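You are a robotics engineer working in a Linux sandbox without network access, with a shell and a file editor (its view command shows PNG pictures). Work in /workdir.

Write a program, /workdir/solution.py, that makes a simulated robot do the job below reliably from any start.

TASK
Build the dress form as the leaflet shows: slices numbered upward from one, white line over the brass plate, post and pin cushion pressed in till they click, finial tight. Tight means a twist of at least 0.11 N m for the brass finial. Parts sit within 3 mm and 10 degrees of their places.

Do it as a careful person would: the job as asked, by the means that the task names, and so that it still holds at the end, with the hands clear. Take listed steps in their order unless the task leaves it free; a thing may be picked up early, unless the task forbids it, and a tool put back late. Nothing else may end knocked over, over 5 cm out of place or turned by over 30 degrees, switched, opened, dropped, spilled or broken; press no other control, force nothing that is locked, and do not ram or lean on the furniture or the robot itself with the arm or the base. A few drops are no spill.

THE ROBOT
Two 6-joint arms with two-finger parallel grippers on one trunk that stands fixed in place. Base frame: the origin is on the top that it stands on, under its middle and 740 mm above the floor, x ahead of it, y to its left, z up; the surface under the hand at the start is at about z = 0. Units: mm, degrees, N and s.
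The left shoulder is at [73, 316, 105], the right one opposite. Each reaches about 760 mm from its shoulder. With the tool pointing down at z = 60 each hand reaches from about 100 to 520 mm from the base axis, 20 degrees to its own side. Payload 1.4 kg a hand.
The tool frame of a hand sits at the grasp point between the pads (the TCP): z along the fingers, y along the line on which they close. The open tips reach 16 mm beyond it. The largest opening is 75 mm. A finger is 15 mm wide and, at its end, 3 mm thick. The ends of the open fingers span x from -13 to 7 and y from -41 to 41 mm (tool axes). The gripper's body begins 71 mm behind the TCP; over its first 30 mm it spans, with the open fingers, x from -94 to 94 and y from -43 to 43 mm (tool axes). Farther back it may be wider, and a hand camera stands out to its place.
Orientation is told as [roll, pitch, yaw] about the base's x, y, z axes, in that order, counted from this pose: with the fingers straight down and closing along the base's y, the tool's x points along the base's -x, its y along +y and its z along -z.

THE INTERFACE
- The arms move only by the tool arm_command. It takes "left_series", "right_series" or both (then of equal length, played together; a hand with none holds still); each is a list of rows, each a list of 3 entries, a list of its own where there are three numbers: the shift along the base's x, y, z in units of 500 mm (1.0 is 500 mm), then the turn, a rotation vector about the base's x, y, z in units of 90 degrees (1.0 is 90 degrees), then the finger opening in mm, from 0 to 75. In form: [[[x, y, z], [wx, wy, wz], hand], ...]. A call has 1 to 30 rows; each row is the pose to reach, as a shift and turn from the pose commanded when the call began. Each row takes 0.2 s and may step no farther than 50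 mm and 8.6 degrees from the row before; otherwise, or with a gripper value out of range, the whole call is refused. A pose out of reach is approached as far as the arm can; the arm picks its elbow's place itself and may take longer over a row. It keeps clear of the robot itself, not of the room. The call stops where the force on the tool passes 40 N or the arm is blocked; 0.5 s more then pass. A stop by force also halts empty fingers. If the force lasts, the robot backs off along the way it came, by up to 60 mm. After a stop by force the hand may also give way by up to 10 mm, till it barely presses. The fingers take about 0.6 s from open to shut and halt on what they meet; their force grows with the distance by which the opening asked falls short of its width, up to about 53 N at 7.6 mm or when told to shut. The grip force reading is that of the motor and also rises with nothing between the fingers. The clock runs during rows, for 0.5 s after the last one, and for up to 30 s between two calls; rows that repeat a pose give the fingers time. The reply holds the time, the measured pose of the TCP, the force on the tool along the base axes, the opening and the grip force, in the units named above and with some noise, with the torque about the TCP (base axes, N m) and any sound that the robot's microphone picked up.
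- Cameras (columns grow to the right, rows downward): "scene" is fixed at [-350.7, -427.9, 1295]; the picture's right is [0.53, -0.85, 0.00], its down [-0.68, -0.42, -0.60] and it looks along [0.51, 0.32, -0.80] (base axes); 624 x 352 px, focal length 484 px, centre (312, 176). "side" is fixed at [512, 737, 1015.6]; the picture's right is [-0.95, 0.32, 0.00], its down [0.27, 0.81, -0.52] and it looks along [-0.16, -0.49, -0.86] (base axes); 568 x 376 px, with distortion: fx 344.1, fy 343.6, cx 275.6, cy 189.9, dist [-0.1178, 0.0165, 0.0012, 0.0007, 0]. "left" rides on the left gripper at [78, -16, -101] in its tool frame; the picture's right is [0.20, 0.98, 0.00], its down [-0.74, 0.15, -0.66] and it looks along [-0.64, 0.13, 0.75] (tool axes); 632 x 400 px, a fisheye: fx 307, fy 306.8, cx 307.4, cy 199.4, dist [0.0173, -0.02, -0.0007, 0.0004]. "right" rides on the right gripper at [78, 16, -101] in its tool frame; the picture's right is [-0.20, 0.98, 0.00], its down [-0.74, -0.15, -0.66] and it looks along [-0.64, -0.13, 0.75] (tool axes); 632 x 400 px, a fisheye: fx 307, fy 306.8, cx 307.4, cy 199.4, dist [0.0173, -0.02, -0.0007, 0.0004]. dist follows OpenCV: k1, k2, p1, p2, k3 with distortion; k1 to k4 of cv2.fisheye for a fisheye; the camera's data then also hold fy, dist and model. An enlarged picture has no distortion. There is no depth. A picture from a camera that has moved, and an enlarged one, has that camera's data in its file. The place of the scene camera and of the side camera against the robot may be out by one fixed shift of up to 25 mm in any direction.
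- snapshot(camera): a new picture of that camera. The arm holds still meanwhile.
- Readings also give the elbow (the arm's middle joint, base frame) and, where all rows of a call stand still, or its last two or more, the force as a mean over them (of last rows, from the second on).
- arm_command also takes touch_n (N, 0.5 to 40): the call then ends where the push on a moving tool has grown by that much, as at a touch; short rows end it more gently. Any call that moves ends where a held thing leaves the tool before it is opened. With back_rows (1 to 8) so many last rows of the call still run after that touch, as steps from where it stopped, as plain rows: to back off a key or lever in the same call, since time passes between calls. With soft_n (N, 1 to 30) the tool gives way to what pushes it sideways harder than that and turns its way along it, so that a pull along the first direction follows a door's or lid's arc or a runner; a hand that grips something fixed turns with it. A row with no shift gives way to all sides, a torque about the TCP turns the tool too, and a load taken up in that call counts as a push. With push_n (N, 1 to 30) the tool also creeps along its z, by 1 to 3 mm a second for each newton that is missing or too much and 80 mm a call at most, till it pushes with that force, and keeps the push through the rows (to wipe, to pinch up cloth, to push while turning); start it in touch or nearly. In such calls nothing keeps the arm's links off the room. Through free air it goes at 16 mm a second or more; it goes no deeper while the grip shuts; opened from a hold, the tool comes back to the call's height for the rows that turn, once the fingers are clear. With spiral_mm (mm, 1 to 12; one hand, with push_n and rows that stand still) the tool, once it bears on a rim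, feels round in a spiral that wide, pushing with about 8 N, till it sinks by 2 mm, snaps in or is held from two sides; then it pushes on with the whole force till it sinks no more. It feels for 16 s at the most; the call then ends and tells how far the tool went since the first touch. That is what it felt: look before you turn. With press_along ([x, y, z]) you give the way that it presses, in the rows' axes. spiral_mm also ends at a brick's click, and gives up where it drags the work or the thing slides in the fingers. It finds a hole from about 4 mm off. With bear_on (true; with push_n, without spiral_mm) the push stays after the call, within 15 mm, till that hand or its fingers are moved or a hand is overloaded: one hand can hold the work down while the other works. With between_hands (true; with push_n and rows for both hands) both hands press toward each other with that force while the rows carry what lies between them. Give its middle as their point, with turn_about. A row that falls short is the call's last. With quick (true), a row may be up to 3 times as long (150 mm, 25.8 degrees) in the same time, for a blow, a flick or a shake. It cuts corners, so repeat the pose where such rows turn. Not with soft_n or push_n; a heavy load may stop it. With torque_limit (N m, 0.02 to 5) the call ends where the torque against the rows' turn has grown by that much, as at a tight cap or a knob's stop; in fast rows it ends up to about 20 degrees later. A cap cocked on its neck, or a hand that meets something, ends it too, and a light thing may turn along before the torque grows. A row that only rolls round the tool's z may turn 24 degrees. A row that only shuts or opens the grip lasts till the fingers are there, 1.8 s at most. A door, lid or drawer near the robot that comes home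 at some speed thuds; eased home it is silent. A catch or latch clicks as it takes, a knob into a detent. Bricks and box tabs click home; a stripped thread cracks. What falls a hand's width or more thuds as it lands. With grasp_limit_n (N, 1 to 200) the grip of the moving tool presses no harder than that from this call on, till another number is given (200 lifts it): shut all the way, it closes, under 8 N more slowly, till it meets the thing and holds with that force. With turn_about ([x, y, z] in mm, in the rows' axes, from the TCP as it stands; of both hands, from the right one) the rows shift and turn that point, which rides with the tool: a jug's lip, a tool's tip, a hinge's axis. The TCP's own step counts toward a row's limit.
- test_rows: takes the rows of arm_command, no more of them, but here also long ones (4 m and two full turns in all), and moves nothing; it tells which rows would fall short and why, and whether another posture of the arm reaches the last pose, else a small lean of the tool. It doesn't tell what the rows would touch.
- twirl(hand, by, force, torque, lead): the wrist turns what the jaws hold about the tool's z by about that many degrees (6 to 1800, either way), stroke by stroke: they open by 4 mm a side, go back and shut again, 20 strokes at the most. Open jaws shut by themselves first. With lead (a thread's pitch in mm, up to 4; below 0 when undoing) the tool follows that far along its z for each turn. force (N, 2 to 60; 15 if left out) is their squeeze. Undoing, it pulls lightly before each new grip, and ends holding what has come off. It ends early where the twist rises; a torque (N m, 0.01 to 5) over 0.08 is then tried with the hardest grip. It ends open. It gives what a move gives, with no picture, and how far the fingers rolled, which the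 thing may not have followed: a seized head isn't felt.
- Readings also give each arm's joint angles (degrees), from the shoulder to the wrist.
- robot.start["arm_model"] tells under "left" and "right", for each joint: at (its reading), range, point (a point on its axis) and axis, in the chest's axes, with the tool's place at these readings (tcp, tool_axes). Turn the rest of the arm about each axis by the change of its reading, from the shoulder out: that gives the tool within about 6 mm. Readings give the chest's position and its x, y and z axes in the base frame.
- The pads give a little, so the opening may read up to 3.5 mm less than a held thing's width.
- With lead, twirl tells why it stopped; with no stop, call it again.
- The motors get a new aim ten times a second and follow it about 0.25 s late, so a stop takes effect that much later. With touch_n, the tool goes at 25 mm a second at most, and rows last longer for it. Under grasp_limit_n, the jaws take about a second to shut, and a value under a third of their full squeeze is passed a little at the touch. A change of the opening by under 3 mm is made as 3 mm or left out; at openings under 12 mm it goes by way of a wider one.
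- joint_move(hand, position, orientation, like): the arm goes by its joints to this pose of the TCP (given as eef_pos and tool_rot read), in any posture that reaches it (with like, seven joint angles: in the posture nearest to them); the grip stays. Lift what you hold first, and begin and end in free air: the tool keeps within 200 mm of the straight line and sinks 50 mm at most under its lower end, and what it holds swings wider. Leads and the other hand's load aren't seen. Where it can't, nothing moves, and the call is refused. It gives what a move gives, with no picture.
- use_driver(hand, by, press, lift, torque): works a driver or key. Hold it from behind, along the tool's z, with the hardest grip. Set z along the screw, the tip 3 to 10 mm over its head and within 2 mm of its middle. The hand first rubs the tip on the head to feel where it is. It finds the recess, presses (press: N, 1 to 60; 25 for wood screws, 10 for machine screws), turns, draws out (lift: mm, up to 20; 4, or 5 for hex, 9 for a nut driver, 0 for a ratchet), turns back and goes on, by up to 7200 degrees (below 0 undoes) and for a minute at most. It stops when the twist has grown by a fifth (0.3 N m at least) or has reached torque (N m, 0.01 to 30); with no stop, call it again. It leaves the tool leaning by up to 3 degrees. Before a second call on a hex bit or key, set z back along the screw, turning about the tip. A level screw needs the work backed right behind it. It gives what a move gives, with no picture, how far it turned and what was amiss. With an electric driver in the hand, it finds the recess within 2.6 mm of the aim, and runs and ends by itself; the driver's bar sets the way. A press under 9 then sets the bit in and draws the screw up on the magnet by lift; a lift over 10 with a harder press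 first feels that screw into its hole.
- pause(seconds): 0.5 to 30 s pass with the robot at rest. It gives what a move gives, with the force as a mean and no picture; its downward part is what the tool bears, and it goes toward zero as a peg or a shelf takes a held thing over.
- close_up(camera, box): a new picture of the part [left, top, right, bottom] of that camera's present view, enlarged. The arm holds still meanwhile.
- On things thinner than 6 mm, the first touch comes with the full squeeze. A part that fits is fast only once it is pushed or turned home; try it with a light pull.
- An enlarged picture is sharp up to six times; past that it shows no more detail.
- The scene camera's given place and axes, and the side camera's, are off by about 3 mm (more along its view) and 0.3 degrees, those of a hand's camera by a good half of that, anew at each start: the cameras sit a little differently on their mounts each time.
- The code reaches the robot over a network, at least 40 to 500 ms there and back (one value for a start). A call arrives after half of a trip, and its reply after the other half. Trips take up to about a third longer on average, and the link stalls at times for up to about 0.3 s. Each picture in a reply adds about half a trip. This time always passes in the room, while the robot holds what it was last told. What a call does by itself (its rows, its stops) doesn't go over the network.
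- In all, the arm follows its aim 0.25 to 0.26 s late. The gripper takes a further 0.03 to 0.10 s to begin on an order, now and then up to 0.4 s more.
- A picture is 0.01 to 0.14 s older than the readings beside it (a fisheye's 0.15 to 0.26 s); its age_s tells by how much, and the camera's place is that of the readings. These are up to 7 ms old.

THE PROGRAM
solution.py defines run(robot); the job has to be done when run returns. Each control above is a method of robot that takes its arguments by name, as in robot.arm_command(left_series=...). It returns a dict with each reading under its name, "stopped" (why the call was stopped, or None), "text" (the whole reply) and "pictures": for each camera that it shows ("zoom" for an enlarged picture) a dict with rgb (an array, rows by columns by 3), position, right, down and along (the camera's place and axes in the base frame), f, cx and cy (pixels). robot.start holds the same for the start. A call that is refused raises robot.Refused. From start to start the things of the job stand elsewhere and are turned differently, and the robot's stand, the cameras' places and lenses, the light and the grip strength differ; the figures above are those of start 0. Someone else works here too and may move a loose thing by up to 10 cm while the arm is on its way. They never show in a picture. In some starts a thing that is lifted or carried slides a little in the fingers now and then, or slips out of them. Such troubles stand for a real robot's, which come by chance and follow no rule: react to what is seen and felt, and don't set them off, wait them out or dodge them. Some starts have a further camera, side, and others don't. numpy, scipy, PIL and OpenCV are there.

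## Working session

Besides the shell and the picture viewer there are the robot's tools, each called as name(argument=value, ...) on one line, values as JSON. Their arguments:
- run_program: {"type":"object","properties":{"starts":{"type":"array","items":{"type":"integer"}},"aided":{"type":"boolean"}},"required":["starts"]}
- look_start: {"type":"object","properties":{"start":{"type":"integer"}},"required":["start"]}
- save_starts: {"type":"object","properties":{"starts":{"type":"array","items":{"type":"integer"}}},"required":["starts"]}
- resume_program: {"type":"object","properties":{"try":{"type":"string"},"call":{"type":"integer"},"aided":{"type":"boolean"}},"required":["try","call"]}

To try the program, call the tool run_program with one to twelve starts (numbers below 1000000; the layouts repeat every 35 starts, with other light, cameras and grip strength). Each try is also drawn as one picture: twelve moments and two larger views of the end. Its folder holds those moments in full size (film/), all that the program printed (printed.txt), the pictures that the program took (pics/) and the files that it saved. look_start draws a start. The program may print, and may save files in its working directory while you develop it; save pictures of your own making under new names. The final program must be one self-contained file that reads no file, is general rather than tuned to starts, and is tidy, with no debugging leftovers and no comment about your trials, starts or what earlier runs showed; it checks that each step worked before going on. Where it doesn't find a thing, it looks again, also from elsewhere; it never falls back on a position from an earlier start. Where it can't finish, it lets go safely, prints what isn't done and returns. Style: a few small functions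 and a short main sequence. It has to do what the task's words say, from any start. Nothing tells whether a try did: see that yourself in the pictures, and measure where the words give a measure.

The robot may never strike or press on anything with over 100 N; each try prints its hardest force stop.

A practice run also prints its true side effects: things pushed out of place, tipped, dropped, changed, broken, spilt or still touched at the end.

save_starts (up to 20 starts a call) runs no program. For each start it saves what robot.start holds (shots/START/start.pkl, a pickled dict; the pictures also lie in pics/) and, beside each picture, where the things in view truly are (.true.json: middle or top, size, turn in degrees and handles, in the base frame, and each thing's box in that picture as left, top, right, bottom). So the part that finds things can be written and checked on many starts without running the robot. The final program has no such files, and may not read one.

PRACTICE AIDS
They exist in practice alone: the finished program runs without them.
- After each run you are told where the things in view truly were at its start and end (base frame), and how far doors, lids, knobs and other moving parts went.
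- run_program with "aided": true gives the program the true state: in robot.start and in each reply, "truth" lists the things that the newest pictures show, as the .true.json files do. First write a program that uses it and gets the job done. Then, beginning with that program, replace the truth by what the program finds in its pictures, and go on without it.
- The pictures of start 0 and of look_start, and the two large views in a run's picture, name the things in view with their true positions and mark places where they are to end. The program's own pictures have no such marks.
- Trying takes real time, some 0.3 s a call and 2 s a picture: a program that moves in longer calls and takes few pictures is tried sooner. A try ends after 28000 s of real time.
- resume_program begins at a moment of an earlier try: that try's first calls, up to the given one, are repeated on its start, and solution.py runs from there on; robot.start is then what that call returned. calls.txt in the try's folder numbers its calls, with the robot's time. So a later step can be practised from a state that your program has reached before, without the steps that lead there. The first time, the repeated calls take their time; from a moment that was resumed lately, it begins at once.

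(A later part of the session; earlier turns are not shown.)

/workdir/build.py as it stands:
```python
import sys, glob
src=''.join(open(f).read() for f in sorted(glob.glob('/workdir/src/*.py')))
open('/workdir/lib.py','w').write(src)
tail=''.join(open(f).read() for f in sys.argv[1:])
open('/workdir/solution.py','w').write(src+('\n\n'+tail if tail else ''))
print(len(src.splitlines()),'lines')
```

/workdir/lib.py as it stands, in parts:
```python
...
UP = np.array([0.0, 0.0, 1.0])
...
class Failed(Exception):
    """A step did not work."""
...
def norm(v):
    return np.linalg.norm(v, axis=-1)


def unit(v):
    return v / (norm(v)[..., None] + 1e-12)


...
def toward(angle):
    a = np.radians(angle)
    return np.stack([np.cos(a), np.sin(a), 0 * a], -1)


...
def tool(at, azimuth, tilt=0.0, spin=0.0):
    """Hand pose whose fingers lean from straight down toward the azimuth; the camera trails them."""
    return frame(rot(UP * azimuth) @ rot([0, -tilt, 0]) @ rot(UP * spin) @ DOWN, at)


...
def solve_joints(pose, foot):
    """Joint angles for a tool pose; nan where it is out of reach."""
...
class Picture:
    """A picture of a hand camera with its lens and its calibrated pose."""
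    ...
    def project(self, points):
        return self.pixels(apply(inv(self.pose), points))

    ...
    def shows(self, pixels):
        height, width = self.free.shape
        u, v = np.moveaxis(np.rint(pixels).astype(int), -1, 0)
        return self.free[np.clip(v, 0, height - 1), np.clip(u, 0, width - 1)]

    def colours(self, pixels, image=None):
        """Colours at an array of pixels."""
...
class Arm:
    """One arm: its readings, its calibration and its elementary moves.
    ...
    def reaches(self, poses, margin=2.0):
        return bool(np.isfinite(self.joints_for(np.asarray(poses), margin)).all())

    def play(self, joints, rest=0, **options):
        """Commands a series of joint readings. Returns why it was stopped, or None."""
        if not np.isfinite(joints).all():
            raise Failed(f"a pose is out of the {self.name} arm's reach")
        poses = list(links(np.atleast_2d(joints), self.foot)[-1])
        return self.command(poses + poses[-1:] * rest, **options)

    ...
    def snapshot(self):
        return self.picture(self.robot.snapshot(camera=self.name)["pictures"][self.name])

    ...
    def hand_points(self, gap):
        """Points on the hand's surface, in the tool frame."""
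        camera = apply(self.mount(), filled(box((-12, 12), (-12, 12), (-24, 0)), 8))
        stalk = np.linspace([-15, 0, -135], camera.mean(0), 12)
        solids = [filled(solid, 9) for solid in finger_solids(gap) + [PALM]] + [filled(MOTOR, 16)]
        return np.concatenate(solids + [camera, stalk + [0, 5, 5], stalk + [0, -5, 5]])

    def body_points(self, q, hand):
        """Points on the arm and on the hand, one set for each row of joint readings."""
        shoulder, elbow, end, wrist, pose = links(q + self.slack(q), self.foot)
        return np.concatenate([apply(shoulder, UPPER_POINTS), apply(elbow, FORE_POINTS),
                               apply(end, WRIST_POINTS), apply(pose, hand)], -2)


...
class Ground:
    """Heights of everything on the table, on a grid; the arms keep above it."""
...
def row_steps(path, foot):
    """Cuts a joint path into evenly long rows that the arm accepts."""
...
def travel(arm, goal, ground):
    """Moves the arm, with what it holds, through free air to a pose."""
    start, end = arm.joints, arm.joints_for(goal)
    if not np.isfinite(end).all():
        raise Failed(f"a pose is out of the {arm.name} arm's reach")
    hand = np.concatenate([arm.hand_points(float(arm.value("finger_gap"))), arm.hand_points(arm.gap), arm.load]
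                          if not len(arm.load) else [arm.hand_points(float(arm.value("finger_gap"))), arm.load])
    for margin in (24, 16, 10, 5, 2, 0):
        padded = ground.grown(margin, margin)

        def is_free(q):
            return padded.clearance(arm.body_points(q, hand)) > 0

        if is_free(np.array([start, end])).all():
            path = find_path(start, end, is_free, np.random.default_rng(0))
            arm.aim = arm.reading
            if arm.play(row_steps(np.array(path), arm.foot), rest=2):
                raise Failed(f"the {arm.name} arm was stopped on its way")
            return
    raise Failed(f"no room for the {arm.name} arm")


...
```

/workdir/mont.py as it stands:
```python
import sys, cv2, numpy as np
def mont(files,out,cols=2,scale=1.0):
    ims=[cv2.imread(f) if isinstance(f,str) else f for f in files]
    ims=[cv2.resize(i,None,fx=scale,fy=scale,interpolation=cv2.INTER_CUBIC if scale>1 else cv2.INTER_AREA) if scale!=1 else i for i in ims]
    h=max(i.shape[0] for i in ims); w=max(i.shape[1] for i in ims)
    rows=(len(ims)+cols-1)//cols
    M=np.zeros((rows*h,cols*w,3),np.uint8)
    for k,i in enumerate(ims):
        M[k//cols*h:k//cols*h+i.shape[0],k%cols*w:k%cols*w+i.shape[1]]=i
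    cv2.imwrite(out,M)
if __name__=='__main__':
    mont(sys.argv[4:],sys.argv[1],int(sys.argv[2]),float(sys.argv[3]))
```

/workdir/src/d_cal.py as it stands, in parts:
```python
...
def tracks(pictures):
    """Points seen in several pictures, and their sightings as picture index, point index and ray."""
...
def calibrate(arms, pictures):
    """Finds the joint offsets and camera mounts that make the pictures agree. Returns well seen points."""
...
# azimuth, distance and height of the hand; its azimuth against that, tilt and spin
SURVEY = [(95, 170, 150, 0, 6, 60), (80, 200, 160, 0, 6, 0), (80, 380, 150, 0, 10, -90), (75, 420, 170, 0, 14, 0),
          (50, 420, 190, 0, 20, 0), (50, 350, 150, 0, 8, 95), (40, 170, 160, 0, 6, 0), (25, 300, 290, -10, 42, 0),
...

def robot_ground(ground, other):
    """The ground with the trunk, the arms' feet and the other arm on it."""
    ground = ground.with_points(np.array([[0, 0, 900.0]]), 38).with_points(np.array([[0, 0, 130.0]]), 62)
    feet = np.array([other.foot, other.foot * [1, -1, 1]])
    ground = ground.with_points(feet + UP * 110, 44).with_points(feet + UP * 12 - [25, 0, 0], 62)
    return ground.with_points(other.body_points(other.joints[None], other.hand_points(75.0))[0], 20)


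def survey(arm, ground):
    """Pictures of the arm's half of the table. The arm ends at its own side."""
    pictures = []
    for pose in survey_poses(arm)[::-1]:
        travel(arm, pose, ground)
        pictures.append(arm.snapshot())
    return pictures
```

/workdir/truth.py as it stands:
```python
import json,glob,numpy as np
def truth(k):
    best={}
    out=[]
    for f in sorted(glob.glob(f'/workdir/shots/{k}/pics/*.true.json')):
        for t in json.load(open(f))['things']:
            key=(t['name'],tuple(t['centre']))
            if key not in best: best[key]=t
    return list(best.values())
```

run_program(starts=[0])

```text
start 0: the program crashed; ended at 141 s after 75 calls; force stops 0; side effects: none; picture: runs/006_start0/film.png
truly, at the start (base frame, mm): brass collar middle [584.0, 397.0, 5.0], turned -152.0 degrees; turned stem middle [600.0, -292.0, 15.0], turned 14.0 degrees; blue body slice middle [243.0, -68.0, 15.0], turned 54.0 degrees; pink body slice middle [332.0, 273.0, 15.0], turned -9.0 degrees; yellow body slice middle [367.0, -18.0, 15.0], turned 0.0 degrees; green body slice middle [367.0, 396.0, 15.0], turned 0.0 degrees; blue body slice middle [433.0, 593.0, 7.0], turned -63.0 degrees; pink body slice middle [508.0, -137.0, 15.0], turned 161.0 degrees; yellow body slice middle [136.0, 63.0, 7.0], turned 14.0 degrees; green body slice middle [367.0, 495.0, 15.0], turned 180.0 degrees; blue body slice middle [367.0, -120.0, 15.0], turned 0.0 degrees; pink body slice middle [142.0, 191.0, 7.0], turned -175.0 degrees; yellow body slice middle [262.0, -210.0, 15.0], turned 180.0 degrees; green body slice middle [463.0, 122.0, 7.0], turned 22.0 degrees; linen neck middle [324.0, -270.0, 14.0], turned 30.0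 degrees; neck ring middle [457.0, 344.0, 12.0], turned -170.0 degrees
truly, at the end (base frame, mm): brass collar middle [584.0, 397.0, 5.0], turned -152.0 degrees; turned stem middle [600.0, -292.0, 15.0], turned 14.0 degrees; blue body slice middle [243.0, -68.0, 15.0], turned 54.0 degrees; pink body slice middle [332.0, 273.0, 15.0], turned -9.0 degrees; yellow body slice middle [367.0, -18.0, 15.0], turned 0.0 degrees; green body slice middle [367.0, 396.0, 15.0], turned 0.0 degrees; blue body slice middle [433.0, 593.0, 7.0], turned -63.0 degrees; pink body slice middle [508.0, -137.0, 15.0], turned 161.0 degrees; yellow body slice middle [136.0, 63.0, 7.0], turned 14.0 degrees; green body slice middle [367.0, 495.0, 15.0], turned 180.0 degrees; blue body slice middle [367.0, -120.0, 15.0], turned 0.0 degrees; pink body slice middle [142.0, 191.0, 7.0], turned -175.0 degrees; yellow body slice middle [262.0, -210.0, 15.0], turned 180.0 degrees; green body slice middle [463.0, 122.0, 7.0], turned 22.0 degrees; linen neck middle [324.0, -270.0, 14.0], turned 30.0 degrees; neck ring middle [457.0, 344.0, 12.0], turned -170.0 degrees
left surveyed 76.9 1.09550973
Traceback (most recent call last):
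  File "solution.py", line 668, in run
    pictures += survey(arm, robot_ground(ground, other))
                ~~~~~~^^^^^^^^^^^^^^^^^^^^^^^^^^^^^^^^^^
  File "solution.py", line 655, in survey
    travel(arm, pose, ground)
    ~~~~~~^^^^^^^^^^^^^^^^^^^
  File "solution.py", line 506, in travel
    raise Failed(f"the {arm.name} arm was stopped on its way")
<run_path>.Failed: the right arm was stopped on its way
```

```bash
cd /workdir && tail -8 runs/006_start0/calls.txt | cut -c1-600
```

```text
68 127.0 s snapshot
69 129.8 s arm_command
70 129.9 s snapshot
71 134.5 s arm_command
72 134.6 s snapshot
73 139.0 s arm_command
74 139.0 s snapshot
75 141.0 s arm_command
```

View /workdir/runs/006_start0/film.png

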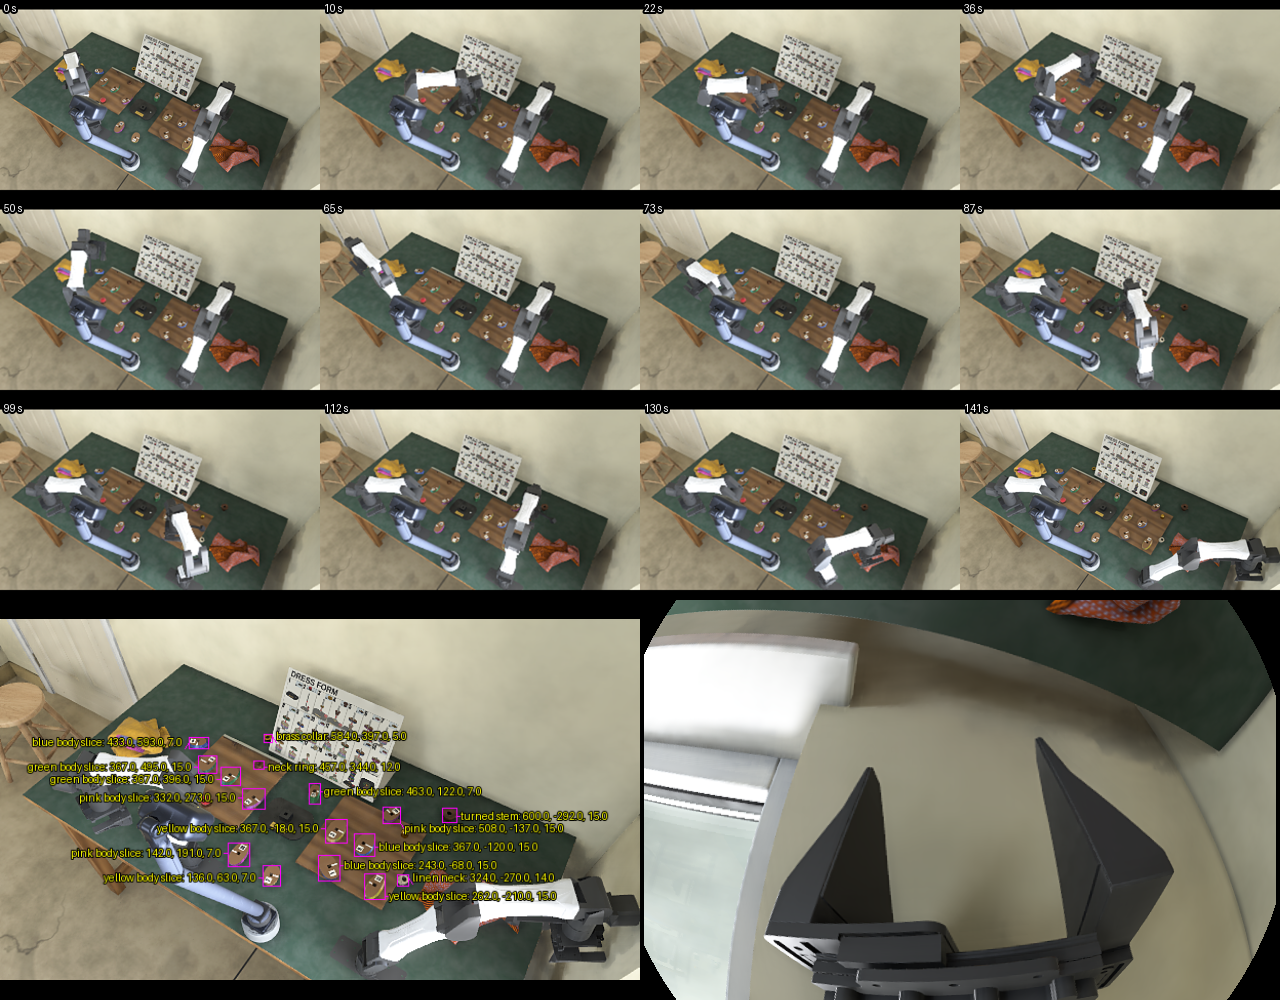

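```bash
cd /workdir && python3 mont.py v/a.png 4 0.75 $(for k in $(seq 0 19); do echo shots/$k/pics/000_scene.png; done) && python3 - <<'EOF'
import pickle,numpy as np
from truth import truth
for k in range(20):
    s=pickle.load(open(f'/workdir/shots/{k}/start.pkl','rb'))
    T=np.array([t['centre'] for t in truth(k)])
    print(k, s['left_eef_pos'], s['right_eef_pos'], 'x',T[:,0].min(),T[:,0].max(),'y',T[:,1].min(),T[:,1].max(), np.median(T[:,1]), list(s['pictures']))
EOF
```

```text
0 [197.6, 526.5, 118.8] [396.9, -296.4, 121.0] x 136.0 600.0 y -292.0 593.0 92.5 ['scene', 'right', 'left', 'side']
1 [397.3, 296.7, 123.6] [397.2, -296.4, 127.9] x 166.0 533.0 y -198.0 682.0 162.0 ['scene', 'right', 'left', 'side']
2 [396.0, 296.6, 117.0] [396.4, -296.4, 121.6] x 127.0 572.0 y -265.0 495.0 93.0 ['scene', 'right', 'left', 'side']
3 [395.2, 296.7, 116.7] [396.2, -296.5, 121.3] x 167.0 584.0 y -242.0 495.0 24.0 ['scene', 'right', 'left', 'side']
4 [189.3, 528.0, 119.5] [397.6, -296.6, 121.5] x 165.0 657.0 y -282.0 544.0 213.0 ['scene', 'right', 'left', 'side']
5 [85.3, 640.6, 130.1] [396.0, -296.5, 124.9] x 108.0 519.0 y -27.0 892.0 442.5 ['scene', 'right', 'left', 'side']
6 [200.4, 524.6, 117.2] [396.3, -296.7, 121.4] x 191.0 564.0 y -287.0 607.0 248.5 ['scene', 'right', 'left', 'side']
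7 [186.7, 626.3, 117.4] [395.7, -296.2, 121.7] x 127.0 650.0 y 90.0 918.0 453.5 ['scene', 'right', 'left', 'side']
8 [191.8, 527.2, 117.2] [395.8, -296.7, 122.0] x 143.0 637.0 y -210.0 606.0 118.0 ['scene', 'right', 'left', 'side']
9 [397.2, 296.4, 120.4] [176.1, -535.2, 121.5] x 157.0 640.0 y -548.0 231.0 -125.5 ['scene', 'right', 'left', 'side']
10 [214.5, 512.8, 111.1] [396.5, -296.7, 121.5] x 165.0 624.0 y -308.0 580.0 26.5 ['scene', 'right', 'left', 'side']
11 [160.1, 540.7, 125.1] [396.5, -296.5, 121.9] x 99.0 501.0 y -80.0 799.0 272.5 ['scene', 'right', 'left', 'side']
12 [395.8, 296.6, 116.0] [397.8, -296.6, 120.9] x 62.0 545.0 y -160.0 595.0 120.0 ['scene', 'right', 'left', 'side']
13 [395.7, 296.3, 114.2] [397.5, -296.2, 120.7] x 141.0 575.0 y -74.0 799.0 255.5 ['scene', 'right', 'left', 'side']
14 [189.0, 627.8, 115.4] [395.8, -296.2, 121.7] x 112.0 565.0 y -205.0 595.0 160.0 ['scene', 'right', 'left', 'side']
15 [397.1, 296.7, 123.4] [398.6, -296.7, 127.2] x 140.0 431.0 y -177.0 707.0 126.5 ['scene', 'right', 'left', 'side']
16 [396.9, 296.9, 117.0] [396.5, -296.6, 121.6] x 37.0 627.0 y 19.0 897.0 454.0 ['scene', 'right', 'left', 'side']
17 [395.6, 296.8, 121.2] [393.9, -297.0, 125.8] x 110.0 495.0 y 12.0 821.0 533.5 ['scene', 'right', 'left', 'side']
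18 [189.3, 628.1, 94.4] [396.0, -296.9, 121.4] x 116.0 530.0 y -91.0 801.0 333.0 ['scene', 'right', 'left', 'side']
19 [220.6, 511.7, 109.1] [397.7, -296.9, 126.7] x 150.0 562.0 y -298.0 528.0 36.5 ['scene', 'right', 'left', 'side']
```

View /workdir/v/a.png

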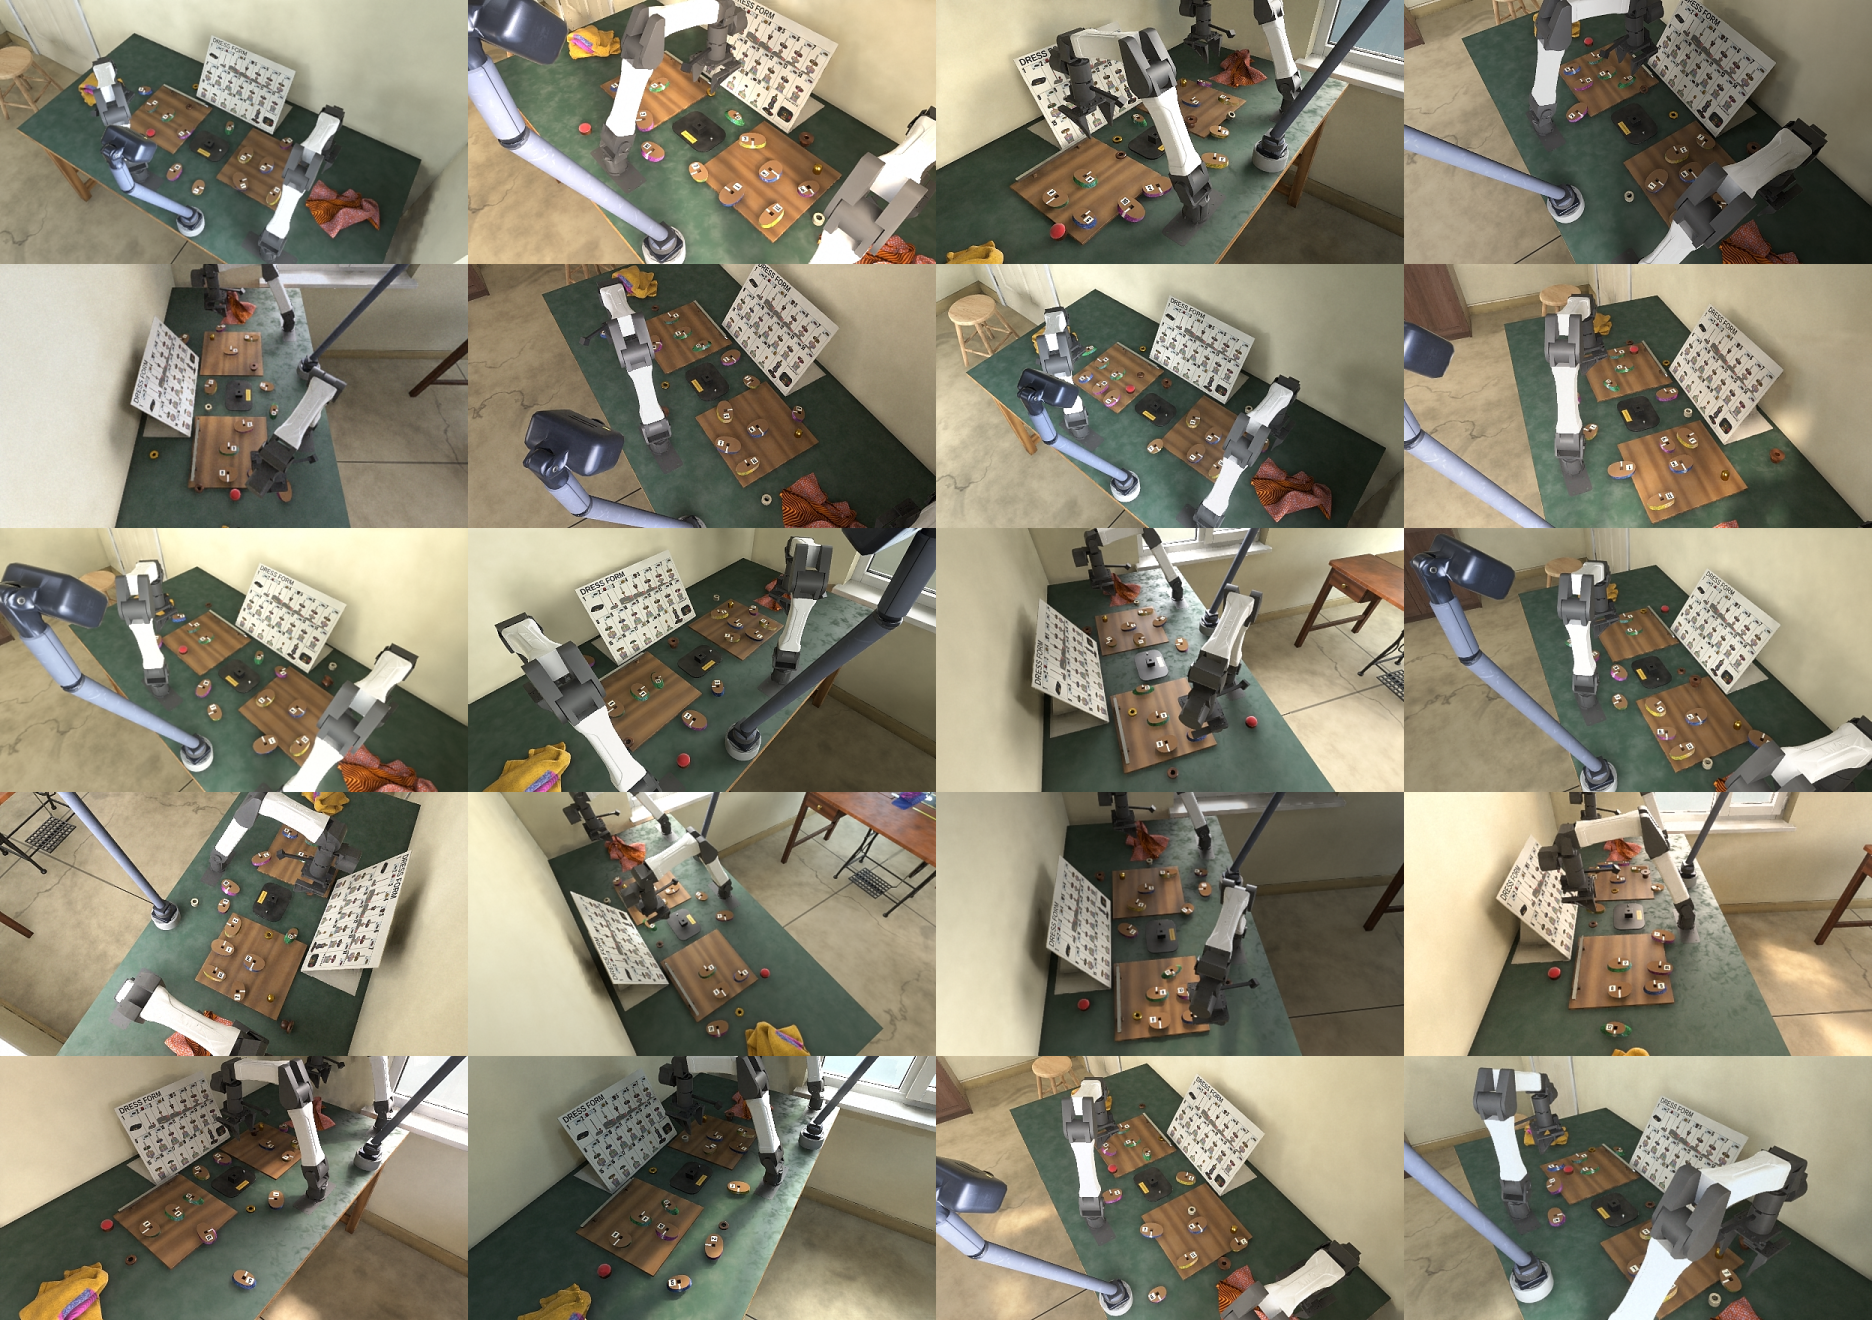

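```bash
cd /workdir
python3 - <<'EOF'
s=open('src/d_cal.py').read()
a=s.index('SURVEY = ['); b=s.index('def robot_ground')
s=s[:a]+'''INNER_VIEWS = [(-55, 250, 160, 0, 6, -60), (-50, 350, 150, 0, 8, 90), (-45, 400, 190, 10, 18, 0),
               (-40, 170, 160, 0, 6, 0), (-35, 200, 160, 0, 6, -85), (-25, 350, 150, 0, 10, 0),
               (-20, 280, 290, 10, 40, 0), (-15, 290, 165, -60, 22, -20), (-5, 330, 150, 0, 7, -95),
               (0, 300, 290, -25, 44, 0), (-5, 280, 165, 50, 22, 20), (0, 340, 150, 0, 9, 0), (0, 150, 160, 0, 7, 0)]
OUTER_VIEWS = [(20, 330, 150, 0, 9, 0), (40, 170, 160, 0, 6, 0), (50, 350, 150, 0, 8, 95), (50, 420, 190, 0, 20, 0),
               (75, 420, 170, 0, 14, 0), (80, 380, 150, 0, 10, -90), (80, 200, 160, 0, 6, 0), (95, 170, 150, 0, 6, 60)]


def view_poses(arm, views):
    return [tool(arm.foot + distance * toward(arm.side * azimuth) + UP * height,
                 arm.side * (azimuth + off), tilt, arm.side * spin)
            for azimuth, distance, height, off, tilt, spin in views]


'''+s[b:s.index('def survey(')]+'''def survey(arm, poses, ground):
    pictures = []
    for pose in poses:
        travel(arm, pose, ground)
        pictures.append(arm.snapshot())
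    return pictures
'''
open('src/d_cal.py','w').write(s)
s=open('src/c_arm.py').read()
s=s.replace('''            if arm.play(row_steps(np.array(path), arm.foot), rest=2):
                raise Failed(f"the {arm.name} arm was stopped on its way")''','''            stopped = arm.play(row_steps(np.array(path), arm.foot), rest=2)
            if stopped:
                raise Failed(f"the {arm.name} arm was stopped on its way: {stopped}")''')
open('src/c_arm.py','w').write(s)
EOF
cat > dev/survey.py <<'EOF'
def run(robot):
    import pickle, time
    arms = [Arm(robot, "left"), Arm(robot, "right")]
    ground = Ground(40 + 2 * np.maximum(0, Ground.PLACES[..., 0] - 480))
    ys = [t["centre"][1] for t in robot.start["truth"]]
    middle = (min(ys) + max(ys)) / 2
    pictures = []
    t0 = time.process_time()
    for arm, other in (arms, arms[::-1]):
        poses = view_poses(arm, INNER_VIEWS) + [p for p in view_poses(arm, OUTER_VIEWS) if abs(p[1, 3] - middle) < 480]
        pictures += survey(arm, poses, robot_ground(ground, other))
        print(arm.name, "surveyed", arm.reply["t"], time.process_time() - t0)
    for p in pictures:
        p._free = None
    pickle.dump((robot.start, [p.__dict__ for p in pictures]), open("survey.pkl", "wb"))
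    points = calibrate(arms, pictures)
    print(len(points), time.process_time() - t0)
    for arm in arms:
        print(arm.name, np.round(arm.errors, 2).tolist())
EOF
python3 build.py dev/survey.py; python3 - <<'EOF'
import pickle
from lib import *
class R: pass
r=R(); r.start=pickle.load(open('shots/0/start.pkl','rb'))
a=Arm(r,'right')
for s,p in zip(INNER_VIEWS,view_poses(a,INNER_VIEWS)):
    q=solve_joints(p,a.foot); b=a.body_points(q[None],a.hand_points(75))[0]
    print(s,np.round(q),a.reaches(p,5),b[:,1].min().round(),b[:,1].max().round(),b[:,0].max().round())
EOF
```

```text
657 lines
(-55, 250, 160, 0, 6, -60) [ 64.  -4. 101.  78.  -1.  52.] True -346.0 23.0 259.0
(-50, 350, 150, 0, 8, 90) [ 42.  11.  88.  74.   1. -82.] True -320.0 45.0 391.0
(-45, 400, 190, 10, 18, 0) [ 45.  25.  58.  79.  -3. -10.] True -302.0 73.0 435.0
(-40, 170, 160, 0, 6, 0) [ 40. -17. 111.  81.   0.   0.] True -389.0 -88.0 298.0
(-35, 200, 160, 0, 6, -85) [ 48. -19. 112.  80.  -1.  72.] True -400.0 -70.0 276.0
(-25, 350, 150, 0, 10, 0) [25. 18. 77. 75. -0. -0.] True -322.0 -63.0 485.0
(-20, 280, 290, 10, 40, 0) [ 23. -15.  84.  71.  -9. -10.] True -364.0 -139.0 365.0
(-15, 290, 165, -60, 22, -20) [12. -4. 99. 75. 19. 81.] True -363.0 -156.0 413.0
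(-5, 330, 150, 0, 7, -95) [13.  6. 93. 74. -1. 87.] True -377.0 -169.0 454.0
(0, 300, 290, -25, 44, 0) [ -9. -12.  83.  70.  23.  26.] True -382.0 -235.0 408.0
(-5, 280, 165, 50, 22, 20) [  7.  -7. 102.  71. -17. -70.] True -366.0 -146.0 411.0
(0, 340, 150, 0, 9, 0) [ 0. 17. 79. 76. -0.  0.] True -360.0 -240.0 506.0
(0, 150, 160, 0, 7, 0) [  0. -23. 114.  82.  -0.   0.] True -360.0 -240.0 322.0
```

run_program(starts=[0,7], aided=true)

```text
start 0: the program ran to its end; ended at 122 s after 66 calls; force stops 0; side effects: none; picture: runs/007_start0/film.png
truly, at the start (base frame, mm): brass collar middle [584.0, 397.0, 5.0], turned -152.0 degrees; turned stem middle [600.0, -292.0, 15.0], turned 14.0 degrees; blue body slice middle [243.0, -68.0, 15.0], turned 54.0 degrees; pink body slice middle [332.0, 273.0, 15.0], turned -9.0 degrees; yellow body slice middle [367.0, -18.0, 15.0], turned 0.0 degrees; green body slice middle [367.0, 396.0, 15.0], turned 0.0 degrees; blue body slice middle [433.0, 593.0, 7.0], turned -63.0 degrees; pink body slice middle [508.0, -137.0, 15.0], turned 161.0 degrees; yellow body slice middle [136.0, 63.0, 7.0], turned 14.0 degrees; green body slice middle [367.0, 495.0, 15.0], turned 180.0 degrees; blue body slice middle [367.0, -120.0, 15.0], turned 0.0 degrees; pink body slice middle [142.0, 191.0, 7.0], turned -175.0 degrees; yellow body slice middle [262.0, -210.0, 15.0], turned 180.0 degrees; green body slice middle [463.0, 122.0, 7.0], turned 22.0 degrees; linen neck middle [324.0, -270.0, 14.0], turned 30.0 degrees; neck ring middle [457.0, 344.0, 12.0], turned -170.0 degrees
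truly, at the end (base frame, mm): brass collar middle [584.0, 397.0, 5.0], turned -152.0 degrees; turned stem middle [600.0, -292.0, 15.0], turned 14.0 degrees; blue body slice middle [243.0, -68.0, 15.0], turned 54.0 degrees; pink body slice middle [332.0, 273.0, 15.0], turned -9.0 degrees; yellow body slice middle [367.0, -18.0, 15.0], turned 0.0 degrees; green body slice middle [367.0, 396.0, 15.0], turned 0.0 degrees; blue body slice middle [433.0, 593.0, 7.0], turned -63.0 degrees; pink body slice middle [508.0, -137.0, 15.0], turned 161.0 degrees; yellow body slice middle [136.0, 63.0, 7.0], turned 14.0 degrees; green body slice middle [367.0, 495.0, 15.0], turned 180.0 degrees; blue body slice middle [367.0, -120.0, 15.0], turned 0.0 degrees; pink body slice middle [142.0, 191.0, 7.0], turned -175.0 degrees; yellow body slice middle [262.0, -210.0, 15.0], turned 180.0 degrees; green body slice middle [463.0, 122.0, 7.0], turned 22.0 degrees; linen neck middle [324.0, -270.0, 14.0], turned 30.0 degrees; neck ring middle [457.0, 344.0, 12.0], turned -170.0 degrees
left surveyed 71.3 0.873182329
right surveyed 121.6 1.538226479
1043 21.420878963
left [-2.22, -0.11, -0.07, -3.14, -0.65, 3.6, 0.14, -0.1, 0.14, 0.08, 0.58, 0.32, 0.89]
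right [-2.01, 0.43, -0.12, 2.62, -1.68, -0.85, 0.08, 0.1, -0.02, 0.03, -0.87, 1.07, 1.02]

start 7: the program ran to its end; ended at 154 s after 70 calls; force stops 0; side effects: none; picture: runs/007_start7/film.png
truly, at the start (base frame, mm): brass collar middle [538.0, 668.0, 5.0], turned 155.0 degrees; turned stem middle [650.0, 98.0, 15.0], turned -31.0 degrees; blue body slice middle [193.0, 227.0, 12.0], turned 162.0 degrees; pink body slice middle [462.0, 492.0, 7.0], turned -179.0 degrees; yellow body slice middle [432.0, 269.0, 15.0], turned 102.0 degrees; green body slice middle [367.0, 696.0, 15.0], turned 0.0 degrees; blue body slice middle [244.0, 918.0, 7.0], turned 60.0 degrees; pink body slice middle [359.0, 266.0, 15.0], turned -84.0 degrees; yellow body slice middle [145.0, 415.0, 7.0], turned -136.0 degrees; green body slice middle [367.0, 795.0, 15.0], turned 180.0 degrees; blue body slice middle [367.0, 180.0, 15.0], turned 0.0 degrees; pink body slice middle [127.0, 586.0, 7.0], turned 49.0 degrees; yellow body slice middle [262.0, 90.0, 15.0], turned 180.0 degrees; green body slice middle [285.0, 612.0, 15.0], turned -67.0 degrees; linen neck middle [489.0, 374.0, 9.0], turned -136.0 degrees; neck ring middle [451.0, 864.0, 4.0], turned 94.0 degrees
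truly, at the end (base frame, mm): brass collar middle [538.0, 668.0, 5.0], turned 155.0 degrees; turned stem middle [650.0, 98.0, 15.0], turned -31.0 degrees; blue body slice middle [193.0, 227.0, 12.0], turned 162.0 degrees; pink body slice middle [462.0, 492.0, 7.0], turned -179.0 degrees; yellow body slice middle [432.0, 269.0, 15.0], turned 102.0 degrees; green body slice middle [367.0, 696.0, 15.0], turned 0.0 degrees; blue body slice middle [244.0, 918.0, 7.0], turned 60.0 degrees; pink body slice middle [359.0, 266.0, 15.0], turned -84.0 degrees; yellow body slice middle [145.0, 415.0, 7.0], turned -136.0 degrees; green body slice middle [367.0, 795.0, 15.0], turned 180.0 degrees; blue body slice middle [367.0, 180.0, 15.0], turned 0.0 degrees; pink body slice middle [127.0, 586.0, 7.0], turned 49.0 degrees; yellow body slice middle [262.0, 90.0, 15.0], turned 180.0 degrees; green body slice middle [285.0, 612.0, 15.0], turned -67.0 degrees; linen neck middle [489.0, 374.0, 9.0], turned -136.0 degrees; neck ring middle [451.0, 864.0, 4.0], turned 94.0 degrees
left surveyed 93.8 0.939372989
right surveyed 153.3 1.613393039
981 13.226400957
left [-0.46, 0.39, -0.62, -2.8, -2.05, -1.25, 0.11, -0.26, 0.12, 0.12, -0.14, 1.09, -1.41]
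right [-1.39, 0.07, -0.4, -0.33, 0.95, -0.68, 0.21, 0.01, -0.02, 0.01, -0.33, 1.45, -2.09]
```

```bash
cd /workdir && cat > devlib.py <<'EOF'
import pickle, glob, os, numpy as np, cv2
import lib
from lib import *
from truth import truth
class R: pass
def mk(d):
    p=Picture.__new__(Picture); p.__dict__.update(d); return p
def load(k, redo=False):
    cache=f'/workdir/data/cal{k}.pkl'
    f=sorted(glob.glob(f'/workdir/runs/*_start{k}/survey.pkl'))[0]
    start,ds=pickle.load(open(f,'rb'))
    r=R(); r.start=start
    arms=[Arm(r,'left'),Arm(r,'right')]
    if os.path.exists(cache) and not redo:
        errs,ds,points=pickle.load(open(cache,'rb'))
        for a,e in zip(arms,errs): a.errors=e
        pics=[mk(d) for d in ds]
    else:
        pics=[mk(d) for d in ds]
        points=calibrate(arms,pics)
        for p in pics: p._free=None
        pickle.dump(([a.errors for a in arms],[p.__dict__ for p in pics],points),open(cache,'wb'))
    return arms,pics,points
def save(name,rgb):
    cv2.imwrite(f'/workdir/v/{name}.png',np.ascontiguousarray(np.clip(rgb,0,255).astype(np.uint8)[...,::-1]))
def mosaic(pics,xs,ys,z):
    P=np.stack([*np.meshgrid(xs,ys,indexing='ij'),np.full((len(xs),len(ys)),float(z))],-1)
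    best=np.zeros(P.shape[:2]); img=np.zeros(P.shape,np.float32)
    for p in pics:
        px=p.project(P); d=P-p.eye
        res=p.focal[0]/norm(d)*np.abs(unit(d)[...,2])*p.shows(px)
        m=res>best; img[m]=p.colours(px)[m]; best=np.maximum(best,res)
    return img
EOF
mkdir -p data; cat > t1.py <<'EOF'
from devlib import *
import sys
k=int(sys.argv[1])
arms,pics,points=load(k)
T=truth(k); ym=np.mean([t['centre'][1] for t in T])
xs=np.arange(740,-20,-0.8); ys=np.arange(ym+640,ym-640,-0.8)
img=mosaic(pics,xs,ys,18).astype(np.uint8)
for t in T:
    x,y,z=t['centre']; c=(int((ys[0]-y)/.8),int((xs[0]-x)/.8))
    cv2.drawMarker(img,c,(255,0,255),cv2.MARKER_CROSS,8)
save('a',img)
h,e=np.histogram(points[:,2],np.arange(-10,30,1)); print(dict(zip(e,h)))
EOF
python3 t1.py 0
```

```text
{np.int64(-10): np.int64(0), np.int64(-9): np.int64(0), np.int64(-8): np.int64(0), np.int64(-7): np.int64(0), np.int64(-6): np.int64(0), np.int64(-5): np.int64(1), np.int64(-4): np.int64(0), np.int64(-3): np.int64(2), np.int64(-2): np.int64(1), np.int64(-1): np.int64(3), np.int64(0): np.int64(3), np.int64(1): np.int64(2), np.int64(2): np.int64(14), np.int64(3): np.int64(16), np.int64(4): np.int64(16), np.int64(5): np.int64(16), np.int64(6): np.int64(11), np.int64(7): np.int64(8), np.int64(8): np.int64(14), np.int64(9): np.int64(20), np.int64(10): np.int64(18), np.int64(11): np.int64(25), np.int64(12): np.int64(15), np.int64(13): np.int64(13), np.int64(14): np.int64(19), np.int64(15): np.int64(16), np.int64(16): np.int64(16), np.int64(17): np.int64(11), np.int64(18): np.int64(13), np.int64(19): np.int64(18), np.int64(20): np.int64(20), np.int64(21): np.int64(32), np.int64(22): np.int64(21), np.int64(23): np.int64(32), np.int64(24): np.int64(11), np.int64(25): np.int64(7), np.int64(26): np.int64(9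), np.int64(27): np.int64(7), np.int64(28): np.int64(10)}
```

View /workdir/v/a.png

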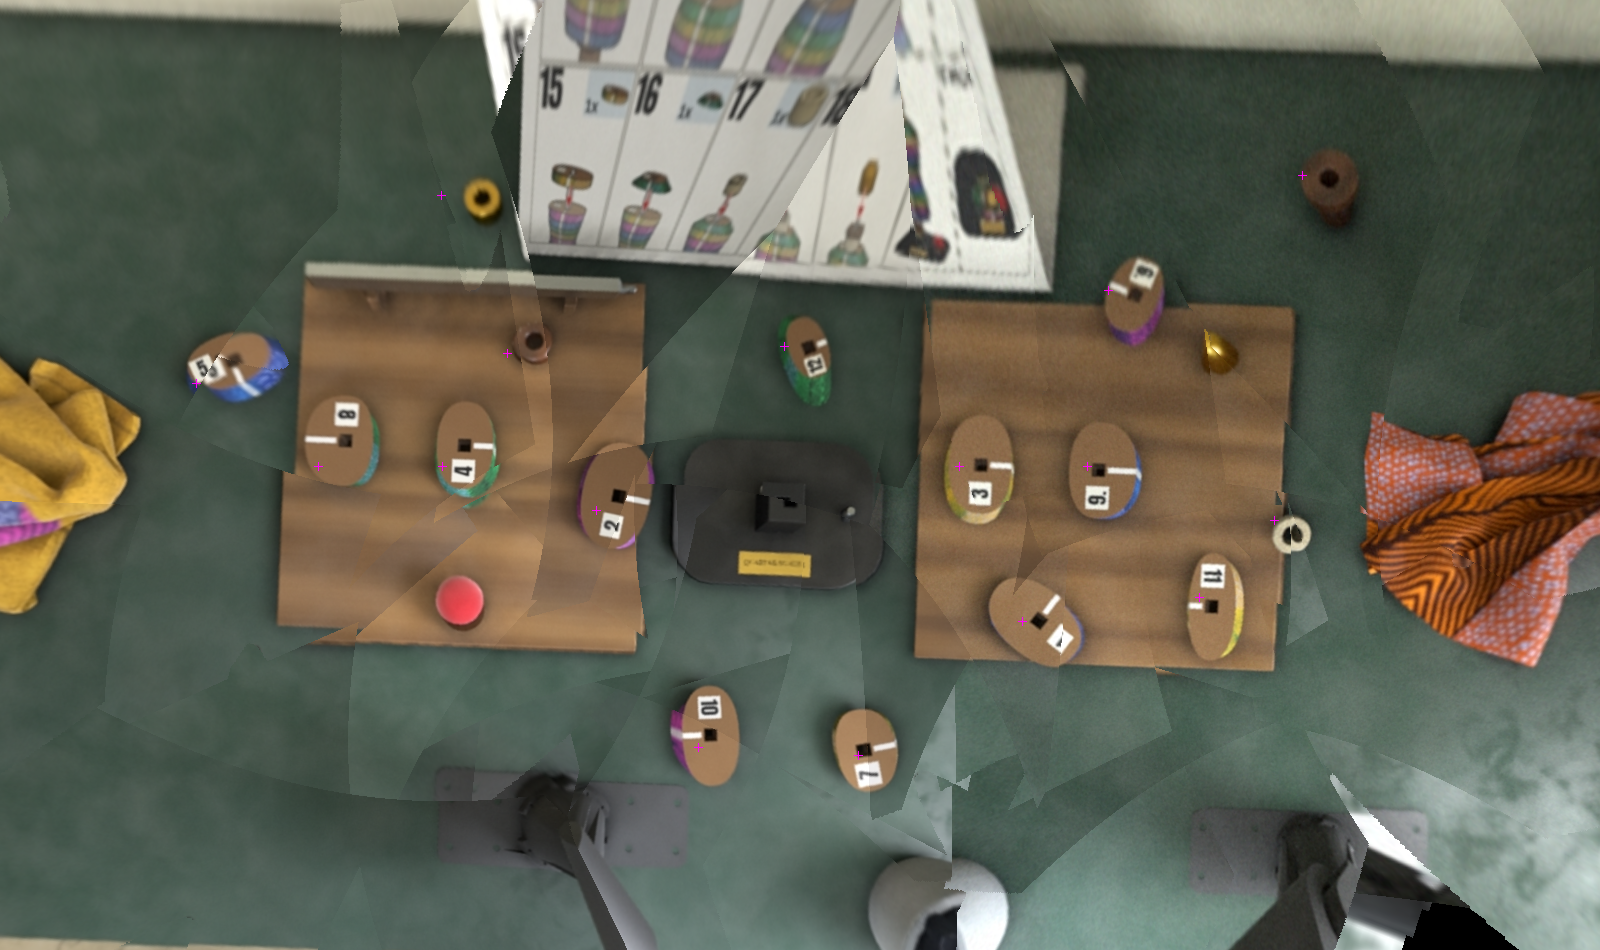

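```bash
cd /workdir && cat > t2.py <<'EOF'
from devlib import *
import sys,time
k=int(sys.argv[1])
f=sorted(glob.glob(f'/workdir/runs/*_start{k}/survey.pkl'))[0]
start,ds=pickle.load(open(f,'rb'))
r=R(); r.start=start
arms=[Arm(r,'left'),Arm(r,'right')]
print([a.foot for a in arms], start['arm_model']['left']['point'])
pics=[mk(d) for d in ds]
t=time.time()
points, shot, point, rays = tracks(pics)
print(time.time()-t,len(points),len(shot))
hand=np.array([p.hand=='left' for p in pics])
L=np.bincount(point,hand[shot]); Rr=np.bincount(point,~hand[shot])
both=(L>0)&(Rr>0)
print('cross',both.sum(), 'low cross',(both&(points[:,2]<40)).sum())
print(np.bincount(shot,minlength=len(pics)))
print(np.round(points[both][::6]))
EOF
python3 t2.py 0
```

```text
[array([ 60., 300.,   0.]), array([  60., -300.,    0.])] [[60.0, 300.0, -40.9], [72.6, 315.5, 0.0], [72.6, 315.5, 0.0], [82.7, 327.9, 263.6], [241.5, 523.5, 253.9], [266.8, 554.8, 180.3], [241.9, 524.6, 144.6]]
17.360187768936157 1338 6766
cross 683 low cross 199
[126 168 394 192 211 306 511 411 301 427 194 327 233 254 115  18  22  13
   0 277 253 285  95 259 183 362  92  47 248  97 153 192]
[[ 550.  -39.   65.]
 [ 525.  -30.   37.]
 [ 494. -105.   17.]
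 [ 349.   -1.   27.]
 [ 319.   96.   20.]
 [ 344. -107.   17.]
 [ 226.  -78.   17.]
 [ 426.  125.   27.]
 [  87. -401.  -72.]
 [ 551.  -38.   79.]
 [ 508.   21.   25.]
 [ 376.   37.    9.]
 [ 609.   14.  173.]
 [ 667.  141.  145.]
 [ 590.   -5.  154.]
 [ 524.   12.  136.]
 [ 517. -134.   26.]
 [ 557.  -30.   90.]
 [ 556.  -23.   83.]
 [ 549.   12.   83.]
 [ 532.   10.   67.]
 [ 515.  -17.   23.]
 [ 485.  256.   49.]
 [ 438.  132.   20.]
 [ 441.  125.   20.]
 [ 338.    0.   20.]
 [ 436.  155.   27.]
 [ 342.   -4.   22.]
 [ 520.  187.   26.]
 [ 322.   15.   28.]
 [ 479. -140.   19.]
 [ 549.  291.  127.]
 [ 495.  226.  202.]
 [ 531.  255.   69.]
 [ 600.  222.  162.]
 [ 514.  152.   74.]
 [ 626.  131.  122.]
 [ 507.  185.   38.]
 [ 549.  176.  144.]
 [ 525.  158.   50.]
 [ 550.  120.   89.]
 [ 430.  124.   33.]
 [ 517.   89.   28.]
 [ 524.   51.   39.]
 [ 536.  -12.   44.]
 [ 336. -105.   15.]
 [ 533.  269.  132.]
 [ 558.  174.  112.]
 [ 652.  262.   44.]
 [ 568.  234.   92.]
 [ 533.  126.  124.]
 [ 560.  247.  109.]
 [ 587.  222.   93.]
 [ 610.  223.  179.]
 [ 563.  211.  108.]
 [ 589.  205.  103.]
 [ 555.  197.   90.]
 [ 559.  139.  109.]
 [ 310. -333.   10.]
 [ 498.  145.   67.]
 [ 549.   -7.   84.]
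 [ 400. -436.   16.]
 [ 485.  112.   35.]
 [ 520.  105.   44.]
 [ 556.   86.   88.]
 [ 407. -424.    7.]
 [ 520.  147.   43.]
 [ 501.  181.   54.]
 [ 435.  363.   78.]
 [ 551.  315.  109.]
 [ 279.  171.   -1.]
 [ 542.   51.   69.]
 [ 540.   44.   65.]
 [ 513.   46.   37.]
 [ 522.  -23.   37.]
 [ 264.  267.   21.]
 [ 503.   76.   22.]
 [ 555.   -3.   82.]
 [ 549.   -9.   70.]
 [ 545.   80.   74.]
 [ 564.  -22.   97.]
 [ 531.  157.   51.]
 [ 549.   93.   93.]
 [ 534.   53.   85.]
 [ 600.   29.  113.]
 [ 530.   43.   60.]
 [ 569.   70.  108.]
 [ 516.  278.   33.]
 [ 504.  165.   33.]
 [ 499.  110.   40.]
 [ 592.  -35.  148.]
 [ 595.   22.  157.]
 [ 599.   43.  168.]
 [ 595.   43.  157.]
 [ 559.   85.  169.]
 [ 613.   65.  161.]
 [ 592.  110.  147.]
 [ 602.  107.  170.]
 [ 554.  111.  164.]
 [ 603.  111.  153.]
 [ 575.  142.  136.]
 [ 530.  185.  160.]
 [ 555.  169.  104.]
 [ 575.  214.  148.]
 [ 592.  278.  171.]
 [ 751.  132.   64.]
 [ 597.   52.  119.]
 [ 566.   39.  109.]
 [ 526.   20.   45.]
 [ 520.  141.  123.]
 [ 613.   35.  188.]
 [ 464.  433.   52.]
 [ 592.  -22.  185.]
 [ 502.   81.   27.]]
```

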